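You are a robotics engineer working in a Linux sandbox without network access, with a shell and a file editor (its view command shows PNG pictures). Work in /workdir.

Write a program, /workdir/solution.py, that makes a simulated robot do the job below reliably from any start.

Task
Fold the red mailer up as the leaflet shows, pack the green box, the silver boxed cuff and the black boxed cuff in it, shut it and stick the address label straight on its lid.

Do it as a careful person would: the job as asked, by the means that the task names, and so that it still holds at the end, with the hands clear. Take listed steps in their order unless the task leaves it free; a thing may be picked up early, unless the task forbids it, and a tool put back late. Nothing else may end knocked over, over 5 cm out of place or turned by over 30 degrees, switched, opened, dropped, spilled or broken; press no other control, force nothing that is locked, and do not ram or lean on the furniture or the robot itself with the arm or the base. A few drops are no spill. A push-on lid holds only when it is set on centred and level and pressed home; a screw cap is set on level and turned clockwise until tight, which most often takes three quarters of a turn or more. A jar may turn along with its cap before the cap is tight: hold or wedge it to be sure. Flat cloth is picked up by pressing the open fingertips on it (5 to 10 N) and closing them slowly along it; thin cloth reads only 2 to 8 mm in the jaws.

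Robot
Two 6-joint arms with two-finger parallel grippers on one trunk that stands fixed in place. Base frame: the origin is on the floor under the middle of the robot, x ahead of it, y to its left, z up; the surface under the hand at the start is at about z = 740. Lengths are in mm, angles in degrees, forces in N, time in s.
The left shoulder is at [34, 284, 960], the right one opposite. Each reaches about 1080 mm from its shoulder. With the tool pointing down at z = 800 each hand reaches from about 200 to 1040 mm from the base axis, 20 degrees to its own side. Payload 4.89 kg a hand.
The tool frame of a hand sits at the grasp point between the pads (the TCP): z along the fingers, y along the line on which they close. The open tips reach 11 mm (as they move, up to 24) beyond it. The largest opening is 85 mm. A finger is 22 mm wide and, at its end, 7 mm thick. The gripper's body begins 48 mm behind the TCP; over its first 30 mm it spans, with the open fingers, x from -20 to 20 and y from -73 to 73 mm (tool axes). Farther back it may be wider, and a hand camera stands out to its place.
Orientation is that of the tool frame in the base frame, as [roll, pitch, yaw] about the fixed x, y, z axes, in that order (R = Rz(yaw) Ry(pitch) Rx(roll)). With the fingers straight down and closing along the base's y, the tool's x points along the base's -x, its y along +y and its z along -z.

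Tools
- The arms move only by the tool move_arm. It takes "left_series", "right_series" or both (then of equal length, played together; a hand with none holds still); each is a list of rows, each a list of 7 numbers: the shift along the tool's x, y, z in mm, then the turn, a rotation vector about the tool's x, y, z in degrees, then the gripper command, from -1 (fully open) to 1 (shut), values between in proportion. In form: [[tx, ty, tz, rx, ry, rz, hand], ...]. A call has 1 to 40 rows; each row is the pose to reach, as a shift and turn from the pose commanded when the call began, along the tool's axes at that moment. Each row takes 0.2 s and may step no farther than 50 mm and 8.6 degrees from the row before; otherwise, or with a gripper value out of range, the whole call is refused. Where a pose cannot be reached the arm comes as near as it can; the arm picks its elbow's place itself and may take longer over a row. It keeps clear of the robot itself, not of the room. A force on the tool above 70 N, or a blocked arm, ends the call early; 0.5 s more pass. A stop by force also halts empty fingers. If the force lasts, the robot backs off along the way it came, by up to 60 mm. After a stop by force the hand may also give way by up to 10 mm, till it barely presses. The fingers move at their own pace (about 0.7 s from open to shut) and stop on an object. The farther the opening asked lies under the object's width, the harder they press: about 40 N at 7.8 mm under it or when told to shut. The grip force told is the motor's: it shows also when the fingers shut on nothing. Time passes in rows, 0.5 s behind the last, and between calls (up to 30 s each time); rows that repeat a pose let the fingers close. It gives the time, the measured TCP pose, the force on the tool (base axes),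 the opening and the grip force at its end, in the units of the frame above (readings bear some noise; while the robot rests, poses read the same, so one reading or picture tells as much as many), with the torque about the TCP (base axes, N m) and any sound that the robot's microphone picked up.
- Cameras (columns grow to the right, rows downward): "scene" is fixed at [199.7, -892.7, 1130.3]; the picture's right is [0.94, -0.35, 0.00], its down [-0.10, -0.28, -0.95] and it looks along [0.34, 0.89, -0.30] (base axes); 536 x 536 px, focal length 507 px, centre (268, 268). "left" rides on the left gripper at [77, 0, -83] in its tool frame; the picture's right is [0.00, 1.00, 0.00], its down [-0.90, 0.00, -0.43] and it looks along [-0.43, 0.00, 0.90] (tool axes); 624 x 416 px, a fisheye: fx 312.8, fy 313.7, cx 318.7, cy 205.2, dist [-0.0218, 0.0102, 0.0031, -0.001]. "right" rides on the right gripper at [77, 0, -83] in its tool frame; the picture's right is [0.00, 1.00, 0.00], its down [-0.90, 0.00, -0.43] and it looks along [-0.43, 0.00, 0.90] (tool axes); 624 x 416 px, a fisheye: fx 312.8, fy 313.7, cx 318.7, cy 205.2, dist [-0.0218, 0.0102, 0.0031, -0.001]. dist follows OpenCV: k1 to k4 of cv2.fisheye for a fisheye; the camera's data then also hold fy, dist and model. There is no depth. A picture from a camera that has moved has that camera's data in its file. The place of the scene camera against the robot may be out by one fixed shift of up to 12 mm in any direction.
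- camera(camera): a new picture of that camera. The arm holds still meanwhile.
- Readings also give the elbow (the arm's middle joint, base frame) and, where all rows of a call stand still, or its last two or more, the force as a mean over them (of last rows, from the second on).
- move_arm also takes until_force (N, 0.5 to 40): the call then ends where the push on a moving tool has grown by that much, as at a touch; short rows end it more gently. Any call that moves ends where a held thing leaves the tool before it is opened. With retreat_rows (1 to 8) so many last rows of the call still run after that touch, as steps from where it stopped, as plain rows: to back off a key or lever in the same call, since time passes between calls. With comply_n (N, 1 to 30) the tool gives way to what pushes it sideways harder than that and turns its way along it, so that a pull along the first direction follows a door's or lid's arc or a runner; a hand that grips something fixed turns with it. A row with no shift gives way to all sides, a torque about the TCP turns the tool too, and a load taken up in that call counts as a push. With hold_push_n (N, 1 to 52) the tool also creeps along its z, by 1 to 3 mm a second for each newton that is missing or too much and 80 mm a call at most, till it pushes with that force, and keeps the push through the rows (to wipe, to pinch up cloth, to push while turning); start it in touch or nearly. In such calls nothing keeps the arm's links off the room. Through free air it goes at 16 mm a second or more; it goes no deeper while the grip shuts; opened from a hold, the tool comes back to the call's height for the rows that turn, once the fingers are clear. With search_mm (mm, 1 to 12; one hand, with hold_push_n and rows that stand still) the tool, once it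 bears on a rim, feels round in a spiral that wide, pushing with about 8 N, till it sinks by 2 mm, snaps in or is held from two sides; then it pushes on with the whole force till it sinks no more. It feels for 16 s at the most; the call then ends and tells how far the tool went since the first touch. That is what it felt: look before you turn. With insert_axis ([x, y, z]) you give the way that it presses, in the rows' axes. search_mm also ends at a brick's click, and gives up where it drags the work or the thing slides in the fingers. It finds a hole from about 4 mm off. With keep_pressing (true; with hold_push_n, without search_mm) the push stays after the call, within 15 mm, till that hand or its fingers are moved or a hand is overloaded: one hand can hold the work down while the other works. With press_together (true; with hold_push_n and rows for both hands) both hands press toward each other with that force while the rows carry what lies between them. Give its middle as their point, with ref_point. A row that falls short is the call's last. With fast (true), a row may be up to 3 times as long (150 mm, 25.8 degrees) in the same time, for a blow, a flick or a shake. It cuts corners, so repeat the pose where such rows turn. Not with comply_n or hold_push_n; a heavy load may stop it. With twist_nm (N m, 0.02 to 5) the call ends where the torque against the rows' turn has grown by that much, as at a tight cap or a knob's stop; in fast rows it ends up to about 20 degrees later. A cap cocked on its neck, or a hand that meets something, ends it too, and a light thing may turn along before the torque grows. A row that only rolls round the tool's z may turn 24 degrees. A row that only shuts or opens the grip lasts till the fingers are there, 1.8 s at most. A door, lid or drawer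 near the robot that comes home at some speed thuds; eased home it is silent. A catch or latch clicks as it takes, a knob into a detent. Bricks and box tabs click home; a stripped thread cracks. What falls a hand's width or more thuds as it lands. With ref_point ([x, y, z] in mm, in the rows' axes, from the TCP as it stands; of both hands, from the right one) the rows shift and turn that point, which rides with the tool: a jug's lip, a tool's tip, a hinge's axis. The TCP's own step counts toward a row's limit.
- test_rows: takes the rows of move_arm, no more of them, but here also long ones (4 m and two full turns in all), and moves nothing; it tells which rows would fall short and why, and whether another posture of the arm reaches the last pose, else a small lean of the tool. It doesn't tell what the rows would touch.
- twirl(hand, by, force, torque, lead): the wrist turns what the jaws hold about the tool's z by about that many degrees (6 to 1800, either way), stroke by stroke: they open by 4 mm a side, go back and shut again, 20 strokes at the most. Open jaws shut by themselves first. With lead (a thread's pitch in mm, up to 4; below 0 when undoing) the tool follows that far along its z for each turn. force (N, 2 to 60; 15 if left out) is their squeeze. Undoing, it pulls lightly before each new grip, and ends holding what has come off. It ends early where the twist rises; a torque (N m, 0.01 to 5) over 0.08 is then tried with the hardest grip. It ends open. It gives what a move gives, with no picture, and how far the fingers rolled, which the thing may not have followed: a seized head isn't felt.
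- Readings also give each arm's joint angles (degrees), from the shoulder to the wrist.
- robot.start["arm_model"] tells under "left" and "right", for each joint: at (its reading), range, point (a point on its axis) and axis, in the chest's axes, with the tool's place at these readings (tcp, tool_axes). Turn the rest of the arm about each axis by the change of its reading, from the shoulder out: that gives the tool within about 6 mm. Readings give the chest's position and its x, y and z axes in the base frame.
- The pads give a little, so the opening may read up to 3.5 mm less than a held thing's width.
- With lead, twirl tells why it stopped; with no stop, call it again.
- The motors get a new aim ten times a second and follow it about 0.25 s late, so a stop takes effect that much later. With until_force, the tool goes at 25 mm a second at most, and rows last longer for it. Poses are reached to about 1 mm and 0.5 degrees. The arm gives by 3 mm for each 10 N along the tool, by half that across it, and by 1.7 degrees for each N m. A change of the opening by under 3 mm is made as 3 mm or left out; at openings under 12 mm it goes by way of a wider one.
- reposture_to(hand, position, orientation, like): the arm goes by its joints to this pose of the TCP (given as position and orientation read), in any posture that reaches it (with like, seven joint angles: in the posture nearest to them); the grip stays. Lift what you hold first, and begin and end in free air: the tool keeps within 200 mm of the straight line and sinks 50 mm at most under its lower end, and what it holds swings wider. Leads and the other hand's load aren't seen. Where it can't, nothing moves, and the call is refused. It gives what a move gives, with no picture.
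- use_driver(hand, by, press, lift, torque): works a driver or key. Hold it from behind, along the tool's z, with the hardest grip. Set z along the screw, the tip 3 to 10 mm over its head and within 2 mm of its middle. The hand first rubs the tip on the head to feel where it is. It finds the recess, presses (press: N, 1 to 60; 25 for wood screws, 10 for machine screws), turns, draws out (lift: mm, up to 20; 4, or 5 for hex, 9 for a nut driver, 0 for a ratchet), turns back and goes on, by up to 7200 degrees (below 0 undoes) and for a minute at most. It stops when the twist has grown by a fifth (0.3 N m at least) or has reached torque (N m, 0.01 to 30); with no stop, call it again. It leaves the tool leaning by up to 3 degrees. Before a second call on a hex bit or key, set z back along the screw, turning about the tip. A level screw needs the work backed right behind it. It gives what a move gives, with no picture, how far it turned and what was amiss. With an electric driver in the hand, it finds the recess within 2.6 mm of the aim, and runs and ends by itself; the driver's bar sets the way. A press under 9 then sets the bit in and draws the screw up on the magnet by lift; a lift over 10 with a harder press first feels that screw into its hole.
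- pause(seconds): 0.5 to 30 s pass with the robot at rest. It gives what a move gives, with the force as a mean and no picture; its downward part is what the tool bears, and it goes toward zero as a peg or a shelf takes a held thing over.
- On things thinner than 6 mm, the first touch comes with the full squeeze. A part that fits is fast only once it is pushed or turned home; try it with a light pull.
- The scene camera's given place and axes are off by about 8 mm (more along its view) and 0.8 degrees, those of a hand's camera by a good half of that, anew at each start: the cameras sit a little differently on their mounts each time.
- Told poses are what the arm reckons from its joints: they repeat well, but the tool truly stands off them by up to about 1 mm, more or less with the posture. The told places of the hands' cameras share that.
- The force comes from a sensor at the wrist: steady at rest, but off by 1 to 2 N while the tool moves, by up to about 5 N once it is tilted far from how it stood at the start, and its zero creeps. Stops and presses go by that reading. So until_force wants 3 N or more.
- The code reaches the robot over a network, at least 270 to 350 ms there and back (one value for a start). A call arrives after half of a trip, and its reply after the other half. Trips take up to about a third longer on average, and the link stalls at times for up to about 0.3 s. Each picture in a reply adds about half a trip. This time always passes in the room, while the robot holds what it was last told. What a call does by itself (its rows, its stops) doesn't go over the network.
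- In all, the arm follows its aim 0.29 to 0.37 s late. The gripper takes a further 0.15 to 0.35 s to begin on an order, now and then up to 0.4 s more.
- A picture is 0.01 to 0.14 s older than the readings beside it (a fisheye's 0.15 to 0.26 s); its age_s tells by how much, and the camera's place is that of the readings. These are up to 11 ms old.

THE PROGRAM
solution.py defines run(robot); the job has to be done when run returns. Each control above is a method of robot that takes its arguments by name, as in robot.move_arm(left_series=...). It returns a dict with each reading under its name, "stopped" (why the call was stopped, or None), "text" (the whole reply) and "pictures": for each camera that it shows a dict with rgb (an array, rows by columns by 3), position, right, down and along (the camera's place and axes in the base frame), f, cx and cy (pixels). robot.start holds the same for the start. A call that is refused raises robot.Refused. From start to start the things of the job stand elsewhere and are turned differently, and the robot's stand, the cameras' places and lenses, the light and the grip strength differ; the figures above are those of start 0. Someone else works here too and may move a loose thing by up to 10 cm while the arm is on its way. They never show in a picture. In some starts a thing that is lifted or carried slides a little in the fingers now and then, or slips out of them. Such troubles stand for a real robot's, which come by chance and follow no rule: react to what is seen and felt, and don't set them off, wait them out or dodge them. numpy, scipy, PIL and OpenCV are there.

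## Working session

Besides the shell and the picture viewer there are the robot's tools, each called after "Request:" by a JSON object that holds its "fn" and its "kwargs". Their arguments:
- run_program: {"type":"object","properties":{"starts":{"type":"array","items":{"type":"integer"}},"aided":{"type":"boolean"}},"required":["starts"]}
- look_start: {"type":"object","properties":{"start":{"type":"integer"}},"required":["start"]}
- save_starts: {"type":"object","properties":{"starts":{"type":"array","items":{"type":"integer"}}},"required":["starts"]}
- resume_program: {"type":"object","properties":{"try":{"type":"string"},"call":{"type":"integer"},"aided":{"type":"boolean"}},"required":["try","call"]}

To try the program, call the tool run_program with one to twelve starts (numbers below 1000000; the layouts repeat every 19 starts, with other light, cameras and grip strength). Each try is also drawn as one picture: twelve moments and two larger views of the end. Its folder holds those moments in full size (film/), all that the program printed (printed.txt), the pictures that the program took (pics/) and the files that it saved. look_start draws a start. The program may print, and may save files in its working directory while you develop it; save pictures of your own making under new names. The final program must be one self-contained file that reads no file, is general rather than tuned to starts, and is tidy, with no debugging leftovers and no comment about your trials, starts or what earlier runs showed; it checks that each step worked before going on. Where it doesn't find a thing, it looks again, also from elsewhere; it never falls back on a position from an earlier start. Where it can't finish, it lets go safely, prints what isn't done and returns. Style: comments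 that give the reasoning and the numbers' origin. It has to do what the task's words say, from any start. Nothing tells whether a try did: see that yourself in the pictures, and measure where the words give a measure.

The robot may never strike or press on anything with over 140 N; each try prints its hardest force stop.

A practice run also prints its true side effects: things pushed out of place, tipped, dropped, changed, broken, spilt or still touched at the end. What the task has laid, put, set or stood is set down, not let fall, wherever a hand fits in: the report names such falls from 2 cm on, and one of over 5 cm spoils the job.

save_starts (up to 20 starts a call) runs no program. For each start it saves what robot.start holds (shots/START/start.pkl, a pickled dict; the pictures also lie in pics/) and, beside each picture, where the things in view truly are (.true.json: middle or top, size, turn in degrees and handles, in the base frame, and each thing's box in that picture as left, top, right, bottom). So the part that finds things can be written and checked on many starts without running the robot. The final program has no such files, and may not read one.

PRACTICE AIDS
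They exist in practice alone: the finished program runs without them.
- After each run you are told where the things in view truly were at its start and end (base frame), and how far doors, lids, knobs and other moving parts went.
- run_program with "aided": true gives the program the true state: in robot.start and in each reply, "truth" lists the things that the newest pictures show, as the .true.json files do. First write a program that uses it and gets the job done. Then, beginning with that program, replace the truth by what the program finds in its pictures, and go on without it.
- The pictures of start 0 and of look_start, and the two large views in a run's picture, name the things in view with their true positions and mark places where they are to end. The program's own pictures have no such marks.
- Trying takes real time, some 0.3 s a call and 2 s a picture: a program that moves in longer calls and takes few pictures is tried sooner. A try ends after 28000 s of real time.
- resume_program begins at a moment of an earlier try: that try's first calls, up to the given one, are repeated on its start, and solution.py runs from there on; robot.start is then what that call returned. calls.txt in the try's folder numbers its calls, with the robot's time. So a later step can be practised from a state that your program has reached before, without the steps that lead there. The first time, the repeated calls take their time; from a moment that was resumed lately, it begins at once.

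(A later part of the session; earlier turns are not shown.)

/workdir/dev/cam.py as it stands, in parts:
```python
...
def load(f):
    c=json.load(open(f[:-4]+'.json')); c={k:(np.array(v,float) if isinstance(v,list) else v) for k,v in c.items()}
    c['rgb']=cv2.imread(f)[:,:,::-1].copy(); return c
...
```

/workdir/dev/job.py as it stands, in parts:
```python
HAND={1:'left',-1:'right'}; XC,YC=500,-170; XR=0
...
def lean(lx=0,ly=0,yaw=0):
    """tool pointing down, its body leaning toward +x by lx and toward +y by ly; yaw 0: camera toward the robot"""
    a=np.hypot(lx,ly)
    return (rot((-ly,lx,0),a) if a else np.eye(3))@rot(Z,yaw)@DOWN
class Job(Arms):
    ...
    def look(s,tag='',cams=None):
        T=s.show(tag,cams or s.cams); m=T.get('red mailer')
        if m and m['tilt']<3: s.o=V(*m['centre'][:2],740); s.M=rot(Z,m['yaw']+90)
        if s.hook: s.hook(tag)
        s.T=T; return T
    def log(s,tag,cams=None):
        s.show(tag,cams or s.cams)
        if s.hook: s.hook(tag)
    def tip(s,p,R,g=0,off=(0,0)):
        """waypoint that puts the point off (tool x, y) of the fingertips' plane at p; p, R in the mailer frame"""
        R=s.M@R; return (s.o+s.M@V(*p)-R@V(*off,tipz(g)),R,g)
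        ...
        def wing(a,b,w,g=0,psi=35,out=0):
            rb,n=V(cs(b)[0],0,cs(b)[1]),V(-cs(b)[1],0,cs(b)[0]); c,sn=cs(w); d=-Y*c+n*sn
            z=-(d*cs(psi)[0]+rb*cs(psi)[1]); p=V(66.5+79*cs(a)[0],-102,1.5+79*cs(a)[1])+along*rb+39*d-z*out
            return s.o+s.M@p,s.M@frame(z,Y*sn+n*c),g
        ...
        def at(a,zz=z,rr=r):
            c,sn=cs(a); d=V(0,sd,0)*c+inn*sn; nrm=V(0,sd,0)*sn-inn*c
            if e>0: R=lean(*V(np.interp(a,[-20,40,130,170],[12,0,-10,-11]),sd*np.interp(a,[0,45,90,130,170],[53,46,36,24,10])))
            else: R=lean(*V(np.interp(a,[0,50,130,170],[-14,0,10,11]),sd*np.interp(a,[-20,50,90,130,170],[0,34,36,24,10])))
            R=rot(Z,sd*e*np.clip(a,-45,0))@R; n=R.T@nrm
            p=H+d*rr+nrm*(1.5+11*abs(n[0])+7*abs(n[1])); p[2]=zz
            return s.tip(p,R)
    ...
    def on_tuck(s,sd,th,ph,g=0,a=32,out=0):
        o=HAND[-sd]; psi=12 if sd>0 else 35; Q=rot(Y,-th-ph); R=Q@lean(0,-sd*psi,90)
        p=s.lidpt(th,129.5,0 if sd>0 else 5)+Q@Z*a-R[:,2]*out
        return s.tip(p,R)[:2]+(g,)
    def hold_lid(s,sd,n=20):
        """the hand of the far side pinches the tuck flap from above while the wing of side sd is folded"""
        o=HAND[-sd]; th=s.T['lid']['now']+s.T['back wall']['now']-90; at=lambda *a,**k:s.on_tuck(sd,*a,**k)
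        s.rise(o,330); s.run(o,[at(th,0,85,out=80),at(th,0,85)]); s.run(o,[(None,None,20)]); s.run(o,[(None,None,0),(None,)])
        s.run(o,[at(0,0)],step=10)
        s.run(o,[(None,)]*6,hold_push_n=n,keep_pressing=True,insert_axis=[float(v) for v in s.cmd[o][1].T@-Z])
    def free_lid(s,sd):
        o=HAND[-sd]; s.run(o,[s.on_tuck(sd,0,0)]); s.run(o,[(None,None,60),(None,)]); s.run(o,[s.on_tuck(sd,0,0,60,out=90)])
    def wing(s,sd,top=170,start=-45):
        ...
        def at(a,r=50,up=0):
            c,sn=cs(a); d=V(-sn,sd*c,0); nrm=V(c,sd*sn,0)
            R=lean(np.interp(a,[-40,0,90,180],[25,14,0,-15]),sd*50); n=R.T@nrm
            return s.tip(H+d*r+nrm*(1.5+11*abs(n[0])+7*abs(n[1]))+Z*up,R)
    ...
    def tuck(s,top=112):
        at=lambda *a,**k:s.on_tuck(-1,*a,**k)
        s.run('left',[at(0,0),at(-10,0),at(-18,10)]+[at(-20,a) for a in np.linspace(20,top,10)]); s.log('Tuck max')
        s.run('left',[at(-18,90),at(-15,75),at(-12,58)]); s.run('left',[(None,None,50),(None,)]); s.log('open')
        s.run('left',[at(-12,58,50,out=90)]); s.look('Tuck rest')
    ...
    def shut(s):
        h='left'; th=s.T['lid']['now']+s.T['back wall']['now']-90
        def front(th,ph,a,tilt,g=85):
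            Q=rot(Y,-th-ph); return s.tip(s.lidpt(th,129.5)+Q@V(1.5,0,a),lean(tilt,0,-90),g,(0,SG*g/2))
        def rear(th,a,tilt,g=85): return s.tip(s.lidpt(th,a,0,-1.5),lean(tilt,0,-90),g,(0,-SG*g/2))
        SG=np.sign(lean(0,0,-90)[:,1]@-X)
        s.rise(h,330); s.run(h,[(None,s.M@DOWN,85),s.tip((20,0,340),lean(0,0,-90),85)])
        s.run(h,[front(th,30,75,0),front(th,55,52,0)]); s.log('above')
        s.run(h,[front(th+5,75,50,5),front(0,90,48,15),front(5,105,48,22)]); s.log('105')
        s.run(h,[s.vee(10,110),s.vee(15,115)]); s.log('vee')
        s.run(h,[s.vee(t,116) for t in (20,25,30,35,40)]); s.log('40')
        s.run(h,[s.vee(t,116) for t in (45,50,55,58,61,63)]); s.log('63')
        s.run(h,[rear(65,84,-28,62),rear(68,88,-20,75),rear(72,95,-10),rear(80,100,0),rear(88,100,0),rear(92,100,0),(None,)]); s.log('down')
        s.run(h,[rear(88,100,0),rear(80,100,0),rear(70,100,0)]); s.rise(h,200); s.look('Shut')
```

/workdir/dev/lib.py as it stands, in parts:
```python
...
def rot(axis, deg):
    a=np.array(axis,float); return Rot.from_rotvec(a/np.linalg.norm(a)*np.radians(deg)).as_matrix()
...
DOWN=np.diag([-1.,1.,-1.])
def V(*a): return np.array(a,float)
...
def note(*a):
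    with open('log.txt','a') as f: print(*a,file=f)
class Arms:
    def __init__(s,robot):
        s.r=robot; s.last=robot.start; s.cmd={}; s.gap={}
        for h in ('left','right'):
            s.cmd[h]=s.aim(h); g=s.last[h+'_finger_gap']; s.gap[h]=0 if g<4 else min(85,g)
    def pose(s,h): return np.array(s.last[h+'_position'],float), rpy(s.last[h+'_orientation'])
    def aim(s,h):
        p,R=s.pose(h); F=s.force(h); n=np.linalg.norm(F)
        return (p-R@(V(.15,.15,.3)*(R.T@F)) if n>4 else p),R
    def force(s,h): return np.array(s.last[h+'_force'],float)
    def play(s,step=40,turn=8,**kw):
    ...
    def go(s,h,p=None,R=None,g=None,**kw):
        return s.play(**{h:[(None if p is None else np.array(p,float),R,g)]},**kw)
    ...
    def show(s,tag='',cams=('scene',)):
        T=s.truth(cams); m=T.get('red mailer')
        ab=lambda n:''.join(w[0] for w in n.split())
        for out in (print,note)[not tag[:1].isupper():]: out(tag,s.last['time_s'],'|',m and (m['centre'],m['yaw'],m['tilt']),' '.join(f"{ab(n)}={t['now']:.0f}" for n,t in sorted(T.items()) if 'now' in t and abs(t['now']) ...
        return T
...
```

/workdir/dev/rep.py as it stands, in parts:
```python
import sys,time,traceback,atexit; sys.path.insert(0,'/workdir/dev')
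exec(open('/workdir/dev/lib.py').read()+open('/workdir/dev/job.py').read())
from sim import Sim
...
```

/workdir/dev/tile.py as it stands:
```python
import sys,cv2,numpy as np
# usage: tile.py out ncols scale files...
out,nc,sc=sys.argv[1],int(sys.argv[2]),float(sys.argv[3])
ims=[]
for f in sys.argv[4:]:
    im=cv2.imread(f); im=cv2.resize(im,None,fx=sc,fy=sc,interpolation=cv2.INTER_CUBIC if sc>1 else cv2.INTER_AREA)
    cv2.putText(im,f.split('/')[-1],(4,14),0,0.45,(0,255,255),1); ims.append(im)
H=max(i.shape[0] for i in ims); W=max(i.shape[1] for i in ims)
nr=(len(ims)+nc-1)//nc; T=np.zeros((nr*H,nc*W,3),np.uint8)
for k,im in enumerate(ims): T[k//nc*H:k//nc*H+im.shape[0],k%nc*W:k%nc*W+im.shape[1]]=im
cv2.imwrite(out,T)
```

View /workdir/tmp/a.png

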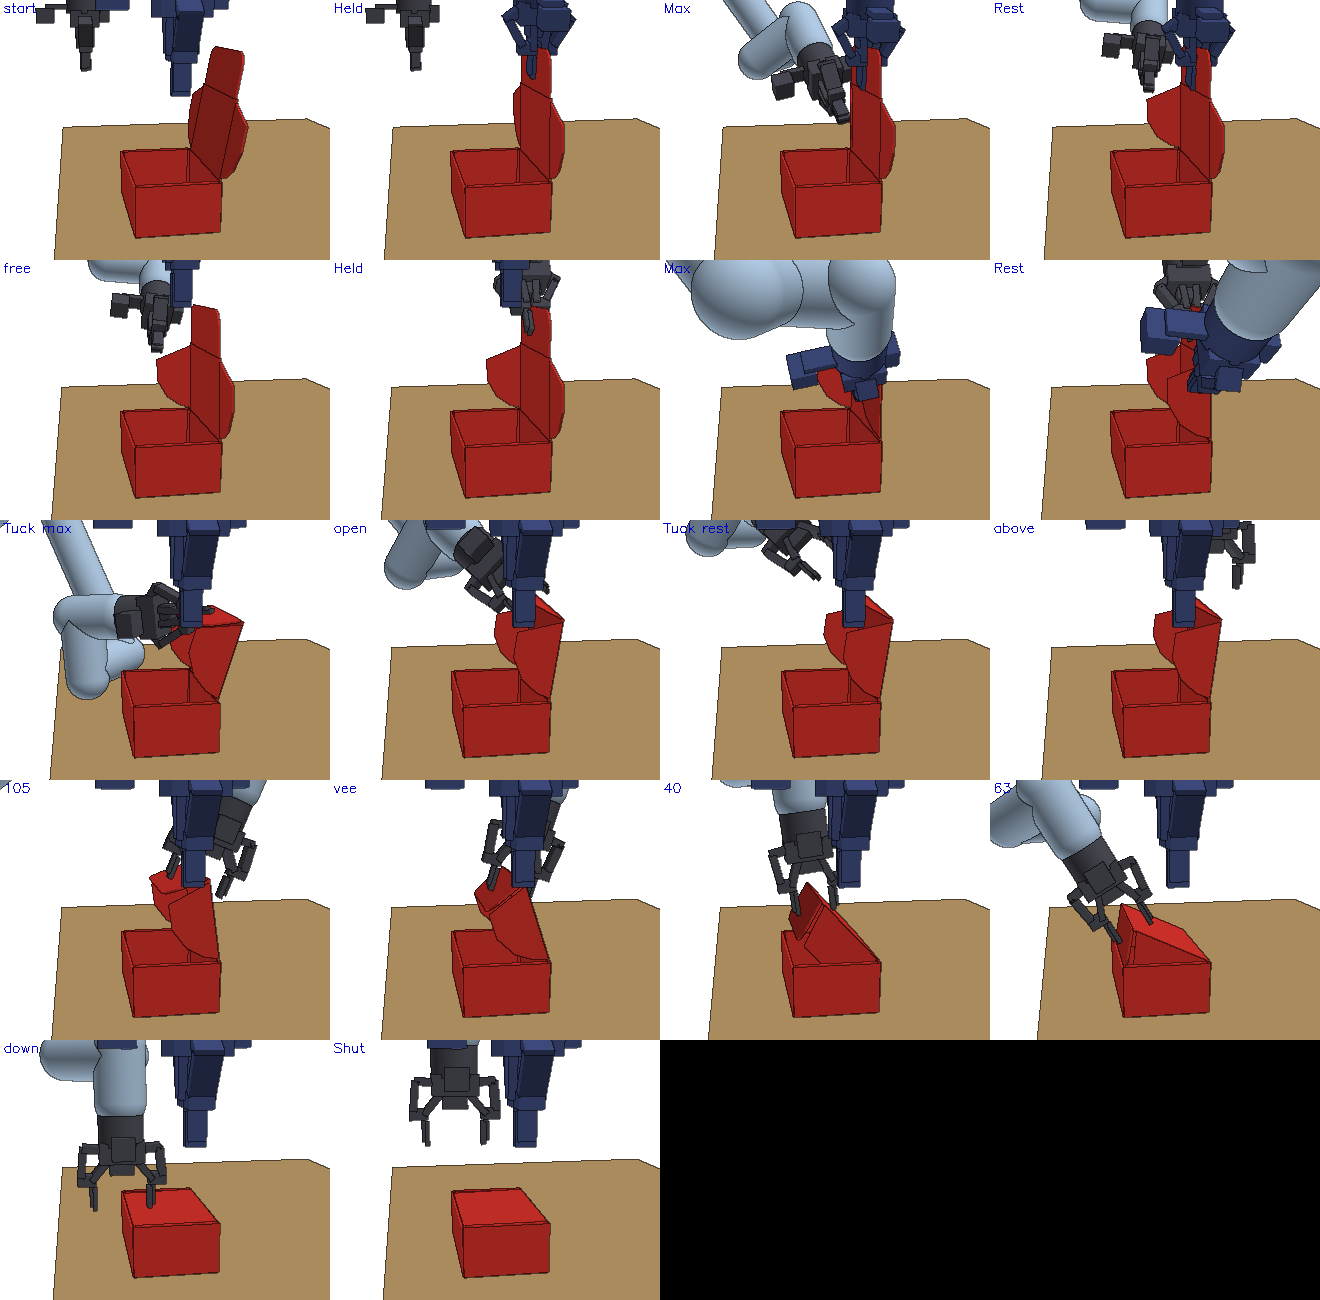

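```bash
cd /workdir; python3 - <<'E'
s=open('dev/job.py').read()
s=s.replace("""        s.run('left',[at(0,0),at(-10,0),at(-18,10)]""","""        p,R=s.cmd['left']; note('   crept',s.pose('left')[0]-at(0,0)[0]); s.go('left',s.pose('left')[0]+Z)
        s.run('left',[(None,None,18)]); s.run('left',[at(0,0,18)]); s.run('left',[(None,None,0),(None,)])
        s.run('left',[at(-10,0),at(-18,10)]""")
s=s.replace("o=HAND[-sd]; s.run(o,[s.on_tuck(sd,0,0)]); s.run(o,[(None,None,60),(None,)])","o=HAND[-sd]; s.go(o,s.pose(o)[0]+Z); s.run(o,[(None,None,60),(None,)])")
s=s.replace("s.log('above')","s.log('Above')").replace("s.log('105')\n        s.run(h,[s.vee","s.log('V105')\n        s.run(h,[s.vee").replace("s.log('vee')","s.log('Vee')").replace("s.log('40')","s.log('V40')").replace("s.log('63')","s.log('V63')").replace("s.log('down')","s.log('Down')")
open('dev/job.py','w').write(s)
s=open('dev/lib.py').read()
s=s.replace("""for n,t in sorted(T.items()) if 'now' in t and abs(t['now'])>.5)""","""for n,t in sorted(T.items()) if 'now' in t and abs(t['now'])>.5 and (not s.only or ab(n) in s.only))""").replace("class Arms:\n","class Arms:\n    only=None\n")
open('dev/lib.py','w').write(s)
E
cat > tmp/e.py <<'E'
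def run(robot,J=None):
    J=Job(robot); J.cams=('scene','left','right'); J.only=('l','tf','llw','rlw'); J.look('start')
    J.hold_lid(1); J.look('Held'); J.go('left',None,None,0); J.wing(1); J.free_lid(1); J.go('right',V(520,-420,1060),DOWN,0); J.look('free')
    J.hold_lid(-1); J.look('Held'); J.wing(-1); J.go('right',V(520,-480,1000),DOWN,0)
    J.tuck(); J.shut()
    J.go('left',J.o+V(0,0,260),DOWN); T=J.look('End')
    print([t for n,t in T.items() if 'goal' in n or n=='lid'])
E
cat dev/lib.py dev/job.py tmp/e.py > solution.py
```

```text
(no output)
```

Request:
{"fn": "resume_program", "kwargs": {"try": "047_start0", "call": 436, "aided": true}}

```text
start 0: the program ran to its end; ended at 734 s after 102 calls; force stops 0; side effects: none; picture: runs/048_start0/film.png
truly, at the start (base frame, mm): red mailer middle [531.0, -30.0, 741.0], turned -89.0 degrees; green box middle [397.0, 284.0, 751.0], turned -23.0 degrees; red mailer inside top [535.0, -30.0, 743.0], turned -89.0 degrees; boxed cuff middle [547.0, -377.0, 774.0], turned 65.0 degrees; boxed cuff middle [730.0, -280.0, 774.0], turned -57.0 degrees; address label middle [614.0, 282.0, 815.0], turned -61.0 degrees; red mailer right inner wall middle [537.0, -268.0, 741.0], turned to 0.0 degrees (shut 90.0, open 0.0); label feeder middle [643.0, 298.0, 777.0], turned -61.0 degrees; red mailer right wall top middle [536.0, -226.0, 741.0], turned to 0.0 degrees (shut 90.0, open 0.0); red mailer left back ear middle [632.0, 113.0, 741.0], turned to 0.0 degrees (shut 90.0, open 0.0); red mailer right outer wall middle [535.0, -183.0, 741.0], turned to -0.0 degrees (shut 90.0, open 0.0); red mailer left lid wing middle [738.0, 107.0, 741.0], turned to 0.0 degrees (shut 90.0, open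 0.0); red mailer left wall top middle [526.0, 166.0, 741.0], turned to 0.0 degrees (shut 90.0, open 0.0); red mailer left inner wall middle [525.0, 208.0, 741.0], turned to 0.0 degrees (shut 90.0, open 0.0); red mailer right front ear middle [430.0, -173.0, 741.0], turned to -0.0 degrees (shut 90.0, open 0.0); red mailer left outer wall middle [527.0, 123.0, 741.0], turned to -0.0 degrees (shut 90.0, open 0.0)
truly, at the end (base frame, mm): address label middle [614.0, 282.0, 815.0], turned -61.0 degrees; red mailer lid middle [573.0, -168.0, 819.0], turned to 90.2 degrees (shut 90.0, open 0.0); red mailer left wall top middle [574.0, -58.0, 820.0], turned to 93.0 degrees (shut 90.0, open 0.0); red mailer right wall top middle [572.0, -278.0, 820.0], turned to 93.8 degrees (shut 90.0, open 0.0); red mailer back wall middle [639.0, -168.0, 781.0], turned to 91.0 degrees (shut 90.0, open 0.0); red mailer tuck flap middle [509.0, -167.0, 782.0], turned to 89.5 degrees (shut 90.0, open 0.0); red mailer front wall middle [506.0, -167.0, 781.0], turned to 89.3 degrees (shut 90.0, open 0.0); red mailer left lid wing middle [574.0, -67.0, 789.0], turned to 93.4 degrees (shut 90.0, open 0.0); red mailer right lid wing middle [572.0, -268.0, 789.0], turned to 93.0 degrees (shut 90.0, open 0.0); red mailer left inner wall middle [574.0, -61.0, 781.0], turned to 86.4 degrees (shut 90.0, open 0.0); red mailer right inner wall middle [572.0, -274.0, 781.0], turned to 85.7 degrees (shut 90.0, open 0.0); red mailer left outer wall middle [574.0, -54.0, 781.0], turned to 89.7 degrees (shut 90.0, open 0.0); red mailer right outer wall middle [572.0, -281.0, 781.0], turned to 89.7 degrees (shut 90.0, open 0.0)
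truly, parts that move: red mailer right inner wall turns from 90 (shut) to 0 (open) degrees: 0 at the start, 0 to 85.7 on the way, 85.7 at the end; red mailer right wall top turns from 90 (shut) to 0 (open) degrees: 0 at the start, 0 to 93.9 on the way, 93.8 at the end; red mailer left back ear turns from 90 (shut) to 0 (open) degrees: 0 at the start, 0 to 0 on the way, 0 at the end; red mailer right outer wall turns from 90 (shut) to 0 (open) degrees: -0 at the start, -0 to 89.7 on the way, 89.7 at the end; red mailer left lid wing turns from 90 (shut) to 0 (open) degrees: 0 at the start, 0 to 169.3 on the way, 93.4 at the end; red mailer left wall top turns from 90 (shut) to 0 (open) degrees: 0 at the start, 0 to 93.1 on the way, 93 at the end; red mailer left inner wall turns from 90 (shut) to 0 (open) degrees: 0 at the start, 0 to 86.4 on the way, 86.4 at the end; red mailer right front ear turns from 90 (shut) to 0 (open) degrees: -0 at the start, -0 to 89.6 on the way, 89.6 at the end
Held 609.7 | ([543.0, -164.0, 741.0], -92.0, 0) l=-2 rlw=-28 tf=2 | F [-0.4 -0.2  0.5] [ 1.1  1.3 20.6]
Max 622.7 | ([543.0, -164.0, 741.0], -92.0, 0) llw=169 l=-2 rlw=-28 tf=2 | F [-0.6  3.  -0.1] [ 2.2 -0.2 20.6]
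Rest 626.7 | ([543.0, -164.0, 741.0], -92.0, 0) llw=94 l=-2 rlw=-28 tf=2 | F [0.8 2.2 0.1] [ 1.4 -0.7 20.1]
Held 651.5 | ([543.0, -164.0, 741.0], -92.0, 0) llw=94 l=-2 rlw=-28 tf=1 | F [ 0.8  1.9 18.8] [ 0.2 -0.1  0.1]
Max 662.4 | ([543.0, -164.0, 741.0], -92.0, 0) llw=94 l=-2 rlw=169 tf=1 | F [ 1.3  1.7 20.1] [ 1.5 -0.4  2.5]
Rest 666.5 | ([543.0, -164.0, 741.0], -92.0, 0) llw=94 l=-2 rlw=93 tf=1 | F [ 0.8  2.7 20.8] [2.4 1.  2.5]
Tuck max 682.9 | ([586.0, -166.0, 741.0], -91.0, 0) llw=93 l=3 rlw=93 tf=91 | F [-0.3  5.2 13.6] [ 0.5 -0.6  0.4]
Tuck rest 692.6 | ([584.0, -167.0, 741.0], -91.0, 0) llw=93 l=-6 rlw=93 tf=42 | F [0.6 1.4 0.4] [0.3 0.1 0. ]
Above 703.7 | ([584.0, -167.0, 741.0], -91.0, 0) llw=93 l=-3 rlw=93 tf=51 | F [-0.3  0.2  1.6] [ 0.7 -0.3  0.1]
V105 707.1 | ([584.0, -167.0, 741.0], -91.0, 0) llw=93 l=9 rlw=93 tf=100 | F [-1.8 -2.4  5. ] [ 0.2  0.  -0.4]
Vee 710.6 | ([584.0, -167.0, 741.0], -91.0, 0) llw=93 l=19 rlw=93 tf=112 | F [-1.8  0.3  4. ] [ 0.4 -0.3  0.3]
V40 714.9 | ([584.0, -167.0, 741.0], -91.0, 0) llw=93 l=37 rlw=93 tf=114 | F [-0.5  0.6  2.7] [ 0.1 -0.1  0.2]
V63 718.5 | ([584.0, -167.0, 741.0], -91.0, 0) llw=93 l=60 rlw=93 tf=115 | F [-0.8 -1.2  3.2] [ 0.2 -0.5  0.3]
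Down 722.7 | ([573.0, -168.0, 741.0], -91.0, 0) llw=93 l=90 rlw=93 tf=90 | F [ 0.2 -1.5  2.6] [ 0.1 -0.4 -0.1]
Shut 727.2 | None llw=93 l=90 rlw=93 tf=90 | F [-0.3 -0.3  0.2] [ 0.4 -0.3  0.1]
End 732.1 | None llw=93 l=90 rlw=93 tf=90 | F [-0.6 -0.6  0.1] [ 0.2 -0.1  0.1]
[{'name': 'red mailer lid', 'centre': [573.0, -168.0, 819.0], 'moves': 'turns', 'axis': [-0.01, -1.0, 0.0], 'pivot': [638.0, -168.0, 820.0], 'now': 90.2, 'shut_open': [90.0, 0.0]}]
```

View /workdir/runs/048_start0/film.png

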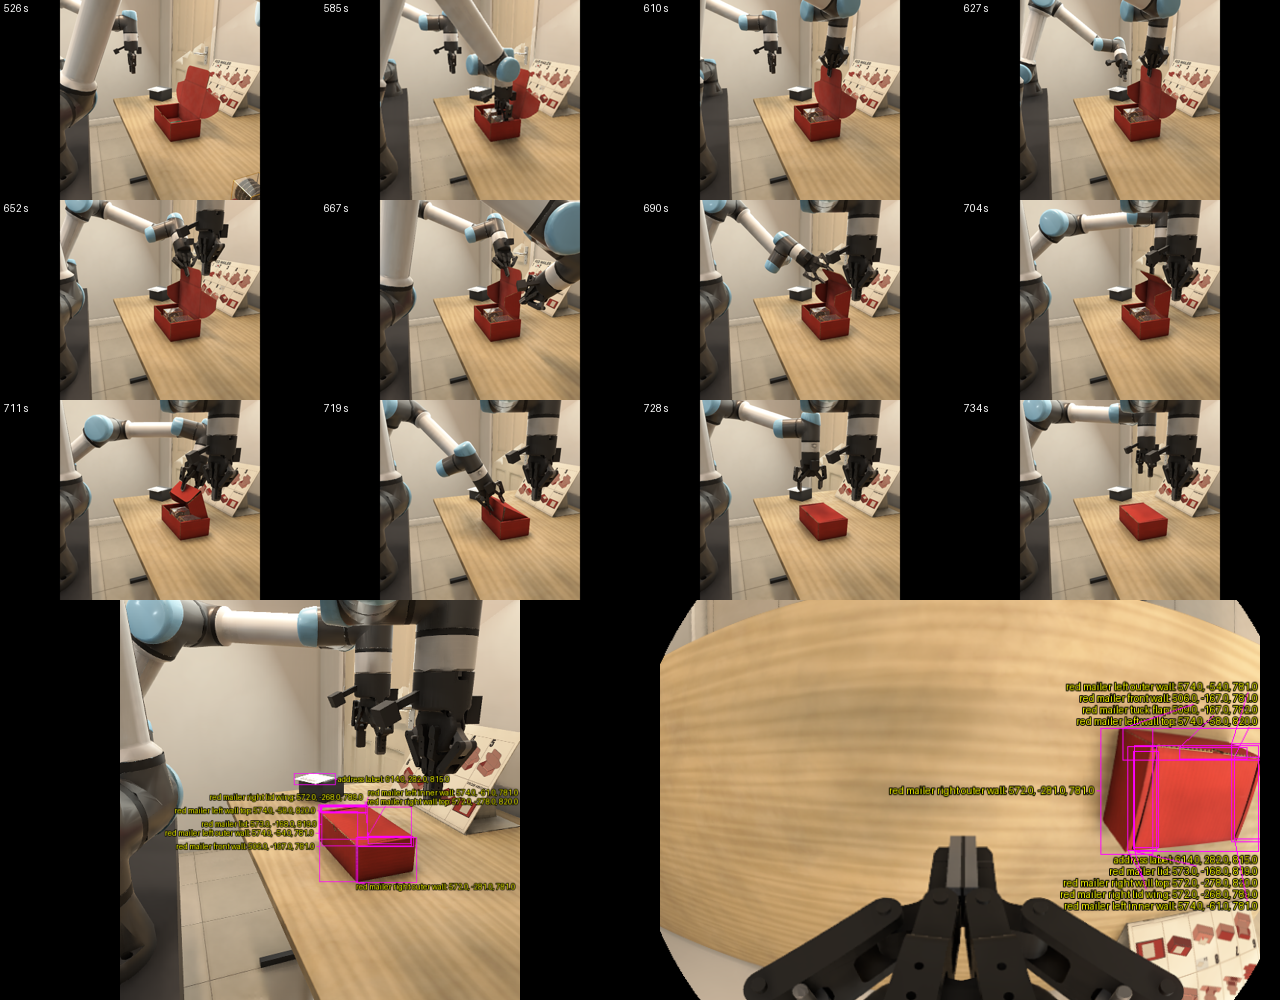

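```bash
cd /workdir; grep -A14 "crept" runs/048_start0/log.txt | cut -c1-140; tail -3 runs/048_start0/calls.txt; python3 - <<'E'
import sys; sys.path.insert(0,'dev')
import cv2,numpy as np
from cam import *
out=[]
for k in (0,3,9):
    a=cv2.imread(f'shots/{k}/pics/000_left.png'); b=cv2.imread(f'shots/{k}/pics/000_scene.png')
    import json
    for f,im in (('left',a),('scene',b)):
        T={t['name']:t for t in json.load(open(f'shots/{k}/pics/000_{f}.true.json'))['things']}
        if 'label feeder' not in T: out.append(np.zeros((400,400,3),np.uint8)); continue
        x0,y0,x1,y1=T['label feeder']['box']; cx,cy=(x0+x1)/2,(y0+y1)/2; r=max(x1-x0,y1-y0)*.75
        out.append(cv2.warpAffine(im,np.array([[200/r,0,200-cx*200/r],[0,200/r,200-cy*200/r]]),(400,400),flags=cv2.INTER_CUBIC))
cv2.imwrite('tmp/a.png',np.vstack([np.hstack(out[0::2]),np.hstack(out[1::2])]))
E
```

```text
   crept [ 0.5  0.6 -0.2]
  t=672.4 left n=1 err=[-0.4  0.1 -1. ] F=[ 0.6 -2.2  8.9] gap=2.9/34   
  t=674.6 left n=1 err=[-0.3  0.1 -1.1] F=[ 0.1  1.4 -0.2] gap=18.0/0   
  t=675.8 left n=1 err=[-0.4  1.  -5.7] F=[ 0.1  1.6 -0.1] gap=18.0/0   
   resync [-0.4  1.  -5.7]
  t=677.6 left n=2 err=[0.2 0.  0.1] F=[0.2 2.  0.6] gap=2.9/34   
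  t=682.9 left n=22 err=[-1.6  1.5  6.4] F=[-0.3  5.2 13.6] gap=3.3/35   
Tuck max 682.9 | ([586.0, -166.0, 741.0], -91.0, 0) llw=93 l=3 rlw=93 tf=91 | F [-0.3  5.2 13.6] [ 0.5 -0.6  0.4]
  t=687.6 left n=7 err=[-0.1 -0.   0.6] F=[0.7 0.5 0.1] gap=2.9/34   
  t=689.6 left n=2 err=[ 0.  -0.   0.8] F=[0.3 1.  0.2] gap=50.4/0   
open 689.6 | ([584.0, -167.0, 741.0], -91.0, 0) llw=93 l=-4 rlw=93 tf=42 | F [0.3 1.  0.2] [ 0.6 -0.3  0.2]
  t=692.6 left n=3 err=[-0.5  0.1  0.9] F=[0.6 1.4 0.4] gap=50.4/0   
Tuck rest 692.6 | ([584.0, -167.0, 741.0], -91.0, 0) llw=93 l=-6 rlw=93 tf=42 | F [0.6 1.4 0.4] [0.3 0.1 0. ]
  t=695.2 left n=1 err=[-0.4  0.   0.7] F=[0.2 1.8 1. ] gap=50.4/0   
  t=701.1 left n=24 err=[-0.6 -0.1  1.2] F=[ 0.1 -0.5  0.6] gap=82.7/0   
536 732.4 s camera
537 732.9 s camera
538 733.4 s camera
```

View /workdir/tmp/a.png

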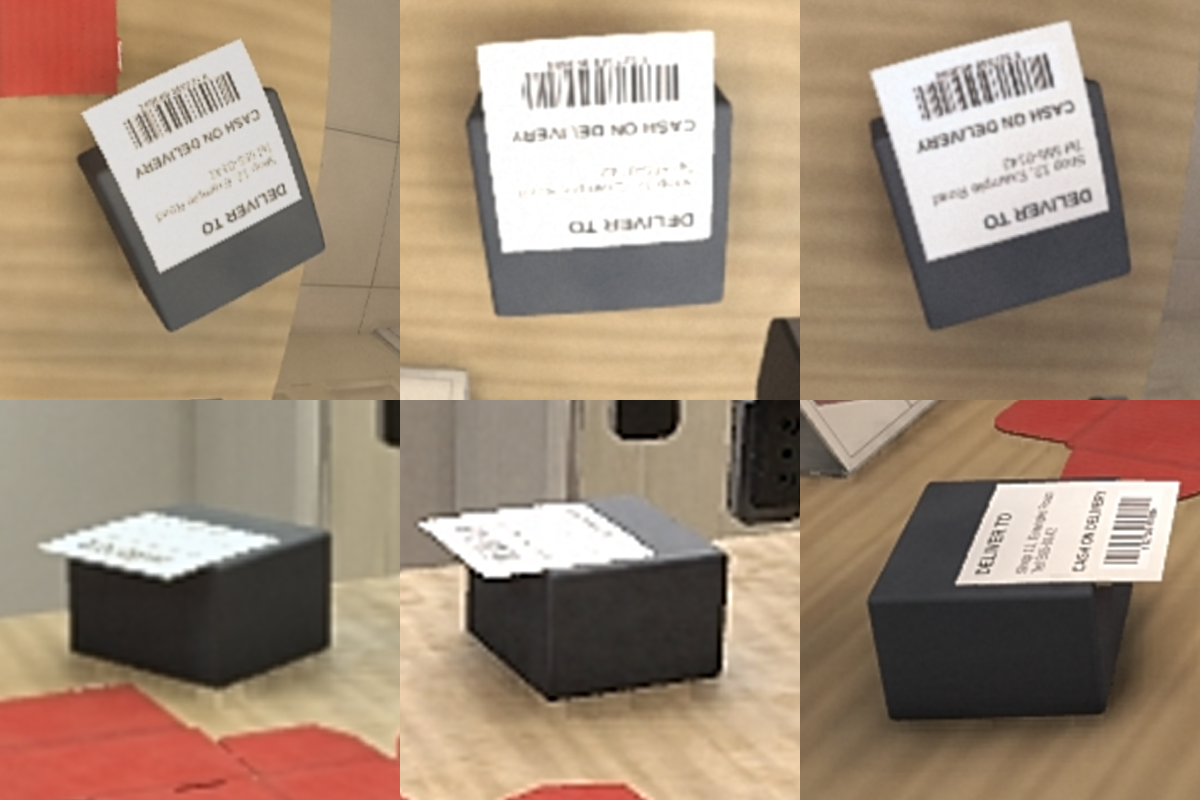

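```bash
cd /workdir; cat > tmp/e.py <<'E'
def run(robot,J=None):
    J=Job(robot); J.cams=('right','left'); J.only=('l',)
    J.o=V(614,282,740); J.M=rot(Z,29)
    J.play(left=[J.tip((-60,0,260),lean(0,0,0),30)],right=[(V(600,-200,1000),DOWN,85)])
    J.go('left',None,J.M@lean(0,0,-90))
    J.run('right',[J.tip((-30,-190,150),lean(0,-40,90),85)])
    def show(tag):
        T=J.show(tag,J.cams); print('   ',T.get('address label'),T.get('label feeder',{}).get('centre'),J.last['left_finger_gap'],J.last['left_finger_force'])
    at=lambda x,z,g,b=55:J.tip((x,0,z),lean(-b,0,-90),g)
    J.run('left',[at(-80,120,24),at(-65,80,24)]); show('Before')
    J.run('left',[at(-34,72,24)],step=10); show('In')
    J.run('left',[at(-34,74,16)]); J.run('left',[at(-34,74,0),(None,)]); show('Shut')
    for x,z in ((-33,85),(-28,100),(-18,120),(0,145),(10,175),(10,210)):
        J.run('left',[at(x,z,0)],step=8); show(f'Up{z}')
E
cat dev/lib.py dev/job.py tmp/e.py > solution.py
```

```text
(no output)
```

Request:
{"fn": "resume_program", "kwargs": {"try": "048_start0", "call": 538, "aided": true}}

```text
start 0: the program ran to its end; ended at 773 s after 31 calls; force stops 0; side effects: po label feed tipped; po label is still touched; picture: runs/049_start0/film.png
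truly, at the start (base frame, mm): red mailer middle [531.0, -30.0, 741.0], turned -89.0 degrees; green box middle [397.0, 284.0, 751.0], turned -23.0 degrees; red mailer inside top [535.0, -30.0, 743.0], turned -89.0 degrees; boxed cuff middle [547.0, -377.0, 774.0], turned 65.0 degrees; boxed cuff middle [730.0, -280.0, 774.0], turned -57.0 degrees; address label middle [614.0, 282.0, 815.0], turned -61.0 degrees; red mailer right inner wall middle [537.0, -268.0, 741.0], turned to 0.0 degrees (shut 90.0, open 0.0); label feeder middle [643.0, 298.0, 777.0], turned -61.0 degrees; red mailer right wall top middle [536.0, -226.0, 741.0], turned to 0.0 degrees (shut 90.0, open 0.0); red mailer left back ear middle [632.0, 113.0, 741.0], turned to 0.0 degrees (shut 90.0, open 0.0); red mailer right outer wall middle [535.0, -183.0, 741.0], turned to -0.0 degrees (shut 90.0, open 0.0); red mailer left lid wing middle [738.0, 107.0, 741.0], turned to 0.0 degrees (shut 90.0, open 0.0); red mailer left wall top middle [526.0, 166.0, 741.0], turned to 0.0 degrees (shut 90.0, open 0.0); red mailer left inner wall middle [525.0, 208.0, 741.0], turned to 0.0 degrees (shut 90.0, open 0.0); red mailer right front ear middle [430.0, -173.0, 741.0], turned to -0.0 degrees (shut 90.0, open 0.0); red mailer left outer wall middle [527.0, 123.0, 741.0], turned to -0.0 degrees (shut 90.0, open 0.0)
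truly, at the end (base frame, mm): red mailer middle [573.0, -168.0, 741.0], turned -91.0 degrees; red mailer inside top [577.0, -168.0, 743.0], turned -91.0 degrees; address label middle [640.0, 297.0, 918.0], turned -61.0 degrees; label feeder middle [631.0, 292.0, 869.0], turned -61.0 degrees; red mailer left wall top middle [574.0, -58.0, 820.0], turned to 93.0 degrees (shut 90.0, open 0.0); red mailer left back ear middle [609.0, -58.0, 779.0], turned to 89.6 degrees (shut 90.0, open 0.0); red mailer left outer wall middle [574.0, -54.0, 781.0], turned to 89.7 degrees (shut 90.0, open 0.0); red mailer left lid wing middle [574.0, -67.0, 789.0], turned to 93.4 degrees (shut 90.0, open 0.0); red mailer left inner wall middle [574.0, -61.0, 781.0], turned to 86.4 degrees (shut 90.0, open 0.0); red mailer back wall middle [639.0, -168.0, 781.0], turned to 91.0 degrees (shut 90.0, open 0.0); red mailer lid middle [573.0, -168.0, 819.0], turned to 90.2 degrees (shut 90.0, open 0.0); mailer leaflet middle [985.0, 46.0, 873.0], turned -92.0 degrees; red mailer front wall middle [506.0, -167.0, 781.0], turned to 89.3 degrees (shut 90.0, open 0.0); red mailer right lid wing middle [572.0, -268.0, 789.0], turned to 93.0 degrees (shut 90.0, open 0.0); red mailer right wall top middle [572.0, -278.0, 820.0], turned to 93.8 degrees (shut 90.0, open 0.0); red mailer right outer wall middle [572.0, -281.0, 781.0], turned to 89.7 degrees (shut 90.0, open 0.0)
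truly, parts that move: red mailer right inner wall turns from 90 (shut) to 0 (open) degrees: 0 at the start, 0 to 85.7 on the way, 85.7 at the end; red mailer right wall top turns from 90 (shut) to 0 (open) degrees: 0 at the start, 0 to 93.9 on the way, 93.8 at the end; red mailer left back ear turns from 90 (shut) to 0 (open) degrees: 0 at the start, 0 to 89.6 on the way, 89.6 at the end; red mailer right outer wall turns from 90 (shut) to 0 (open) degrees: -0 at the start, -0 to 89.7 on the way, 89.7 at the end; red mailer left lid wing turns from 90 (shut) to 0 (open) degrees: 0 at the start, 0 to 169.3 on the way, 93.4 at the end; red mailer left wall top turns from 90 (shut) to 0 (open) degrees: 0 at the start, 0 to 93.1 on the way, 93 at the end; red mailer left inner wall turns from 90 (shut) to 0 (open) degrees: 0 at the start, 0 to 86.4 on the way, 86.4 at the end; red mailer right front ear turns from 90 (shut) to 0 (open) degrees: -0 at the start, -0 to -0 on the way, -0 at the end
Before 748.0 | ([573.0, -168.0, 741.0], -91.0, 0) l=90 | F [-0.1 -1.2  1.4] [1.6 0.3 2.4]
    {'name': 'address label', 'centre': [614.0, 282.0, 815.0], 'size': [100.0, 100.0, 0.0], 'yaw': -61.0, 'tilt': 0, 'foot_top_z': [814.0, 816.0]} [643.0, 298.0, 777.0] 23.5 0.0
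In 750.7 | ([573.0, -168.0, 741.0], -91.0, 0) l=90 | F [-0.3 -1.3  0.7] [1.6 0.3 2.4]
    {'name': 'address label', 'centre': [614.0, 282.0, 815.0], 'size': [100.0, 100.0, 0.0], 'yaw': -61.0, 'tilt': 0, 'foot_top_z': [814.0, 816.0]} [643.0, 298.0, 777.0] 23.5 0.1
Shut 755.2 | ([573.0, -168.0, 741.0], -91.0, 0) l=90 | F [-1.9  0.3 17.8] [1.4 0.6 2.5]
    {'name': 'address label', 'centre': [614.0, 282.0, 821.0], 'size': [100.0, 100.0, 0.0], 'yaw': -61.0, 'tilt': 0, 'foot_top_z': [814.0, 828.0]} [643.0, 298.0, 777.0] 2.9 34.6
Up85 757.5 | ([573.0, -168.0, 741.0], -91.0, 0) l=90 | F [5.  1.6 4.3] [1.9 0.6 2.5]
    {'name': 'address label', 'centre': [614.0, 282.0, 824.0], 'size': [100.0, 100.0, 0.0], 'yaw': -61.0, 'tilt': 0, 'foot_top_z': [814.0, 834.0]} [643.0, 298.0, 777.0] 0.4 32.6
Up100 759.8 | ([573.0, -168.0, 741.0], -91.0, 0) l=90 | F [  1.2  -0.8 -11.5] [1.8 0.5 2.4]
    {'name': 'address label', 'centre': [618.0, 284.0, 831.0], 'size': [100.0, 100.0, 0.0], 'yaw': -61.0, 'tilt': 5, 'foot_top_z': [818.0, 845.0]} [644.0, 298.0, 782.0] 0.9 32.4
Up120 762.4 | ([573.0, -168.0, 741.0], -91.0, 0) l=90 | F [  2.5   1.5 -13.9] [1.9 0.4 2.3]
    {'name': 'address label', 'centre': [626.0, 289.0, 844.0], 'size': [100.0, 100.0, 0.0], 'yaw': -61.0, 'tilt': 16, 'foot_top_z': [824.0, 864.0]} [645.0, 299.0, 793.0] 0.9 32.8
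Up145 765.2 | ([573.0, -168.0, 741.0], -91.0, 0) l=90 | F [  1.1  -0.8 -18.1] [1.7 0.7 2.5]
    {'name': 'address label', 'centre': [636.0, 294.0, 858.0], 'size': [100.0, 100.0, 0.0], 'yaw': -60.0, 'tilt': 43, 'foot_top_z': [823.0, 892.0]} [635.0, 294.0, 808.0] 1.1 32.5
Up175 768.3 | ([573.0, -168.0, 741.0], -91.0, 0) l=90 | F [ -0.4  -1.  -20.2] [1.8 0.7 2.6]
    {'name': 'address label', 'centre': [640.0, 297.0, 882.0], 'size': [100.0, 100.0, 0.0], 'yaw': -61.0, 'tilt': 53, 'foot_top_z': [842.0, 922.0]} [631.0, 292.0, 833.0] 3.3 35.2
Up210 772.1 | ([573.0, -168.0, 741.0], -91.0, 0) l=90 | F [  0.1  -1.2 -20.2] [1.9 0.6 2.3]
    {'name': 'address label', 'centre': [640.0, 297.0, 918.0], 'size': [100.0, 100.0, 0.0], 'yaw': -61.0, 'tilt': 53, 'foot_top_z': [878.0, 958.0]} [631.0, 292.0, 869.0] 3.5 35.5
```

```bash
cd /workdir; d=$(ls -d runs/* | tail -1); python3 dev/tile.py tmp/a.png 3 .75 $d/pics/*right.png;  python3 dev/tile.py tmp/b.png 3 .6 $d/pics/*left.png
```

```text
(no output)
```

View /workdir/tmp/a.png

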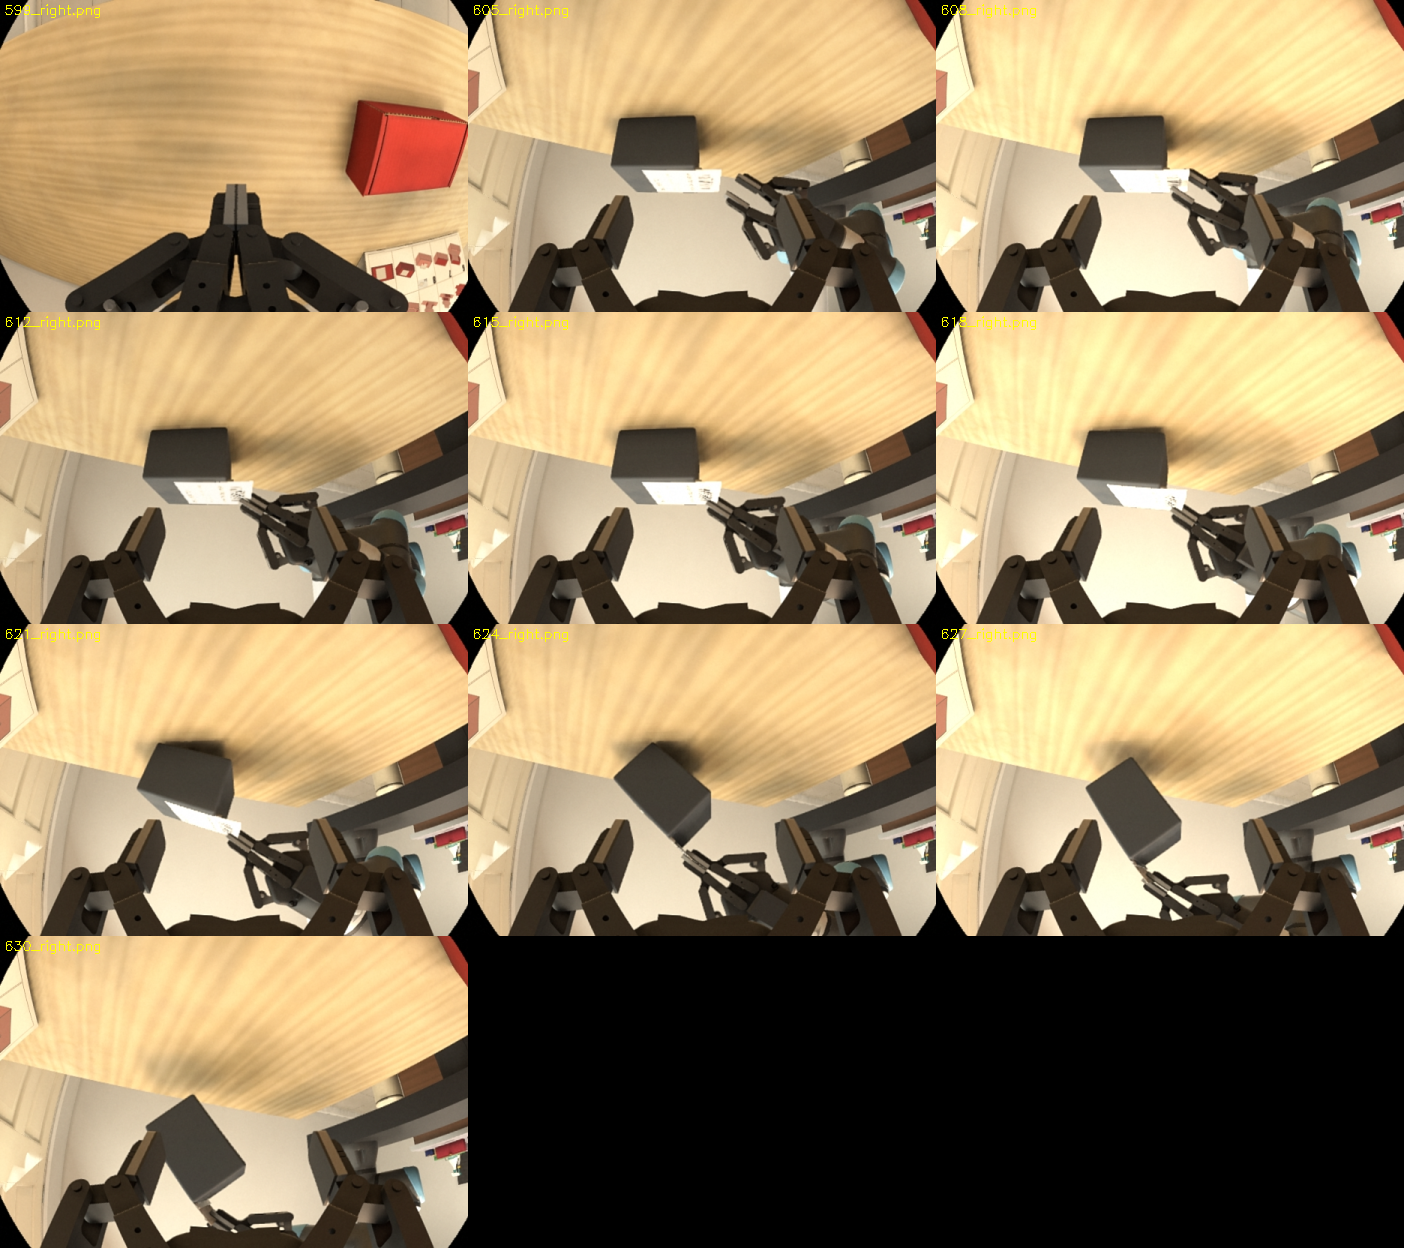

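```bash
cd /workdir; tail -40 runs/049_start0/calls.txt | grep move; cat > tmp/e.py <<'E'
def run(robot,J=None):
    J=Job(robot); J.cams=('right','left'); J.only=('l',); J.gap['left']=24
    J.o=V(614,282,740); J.M=rot(Z,29)
    J.run('right',[J.tip((-60,-120,110),lean(0,-35,90),85)])
    def show(tag):
        T=J.show(tag.lower(),J.cams); t=T.get('address label'); print(tag,J.force('left'),t and (t['centre'],t['yaw'],t['tilt'],t['foot_top_z']),T.get('label feeder',{}).get('centre'),J.last['left_finger_gap'],J.last['left_finger_force'])
    at=lambda x,z,g,b=55:J.tip((x,0,z),lean(-b,0,-90),g)
    J.run('left',[at(-37,75,24)],step=10); show('In')
    J.run('left',[at(-37,75,16)]); J.run('left',[at(-37,75,0),(None,)]); show('Shut')
    for x,z in ((-40,76),(-45,76),(-55,76),(-75,76),(-100,77),(-130,80),(-130,130)):
        J.run('left',[at(x,z,0)],step=4); show(f'Out{x}')
E
cat dev/lib.py dev/job.py tmp/e.py > solution.py
```

```text
530 725.8 s move_arm
531 727.2 s move_arm
535 732.1 s move_arm
539 737.6 s move_arm
540 741.0 s move_arm
541 745.2 s move_arm
542 748.0 s move_arm
545 750.7 s move_arm
548 753.5 s move_arm
549 755.2 s move_arm
552 757.5 s move_arm
555 759.8 s move_arm
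558 762.4 s move_arm
561 765.2 s move_arm
564 768.3 s move_arm
567 772.1 s move_arm
```

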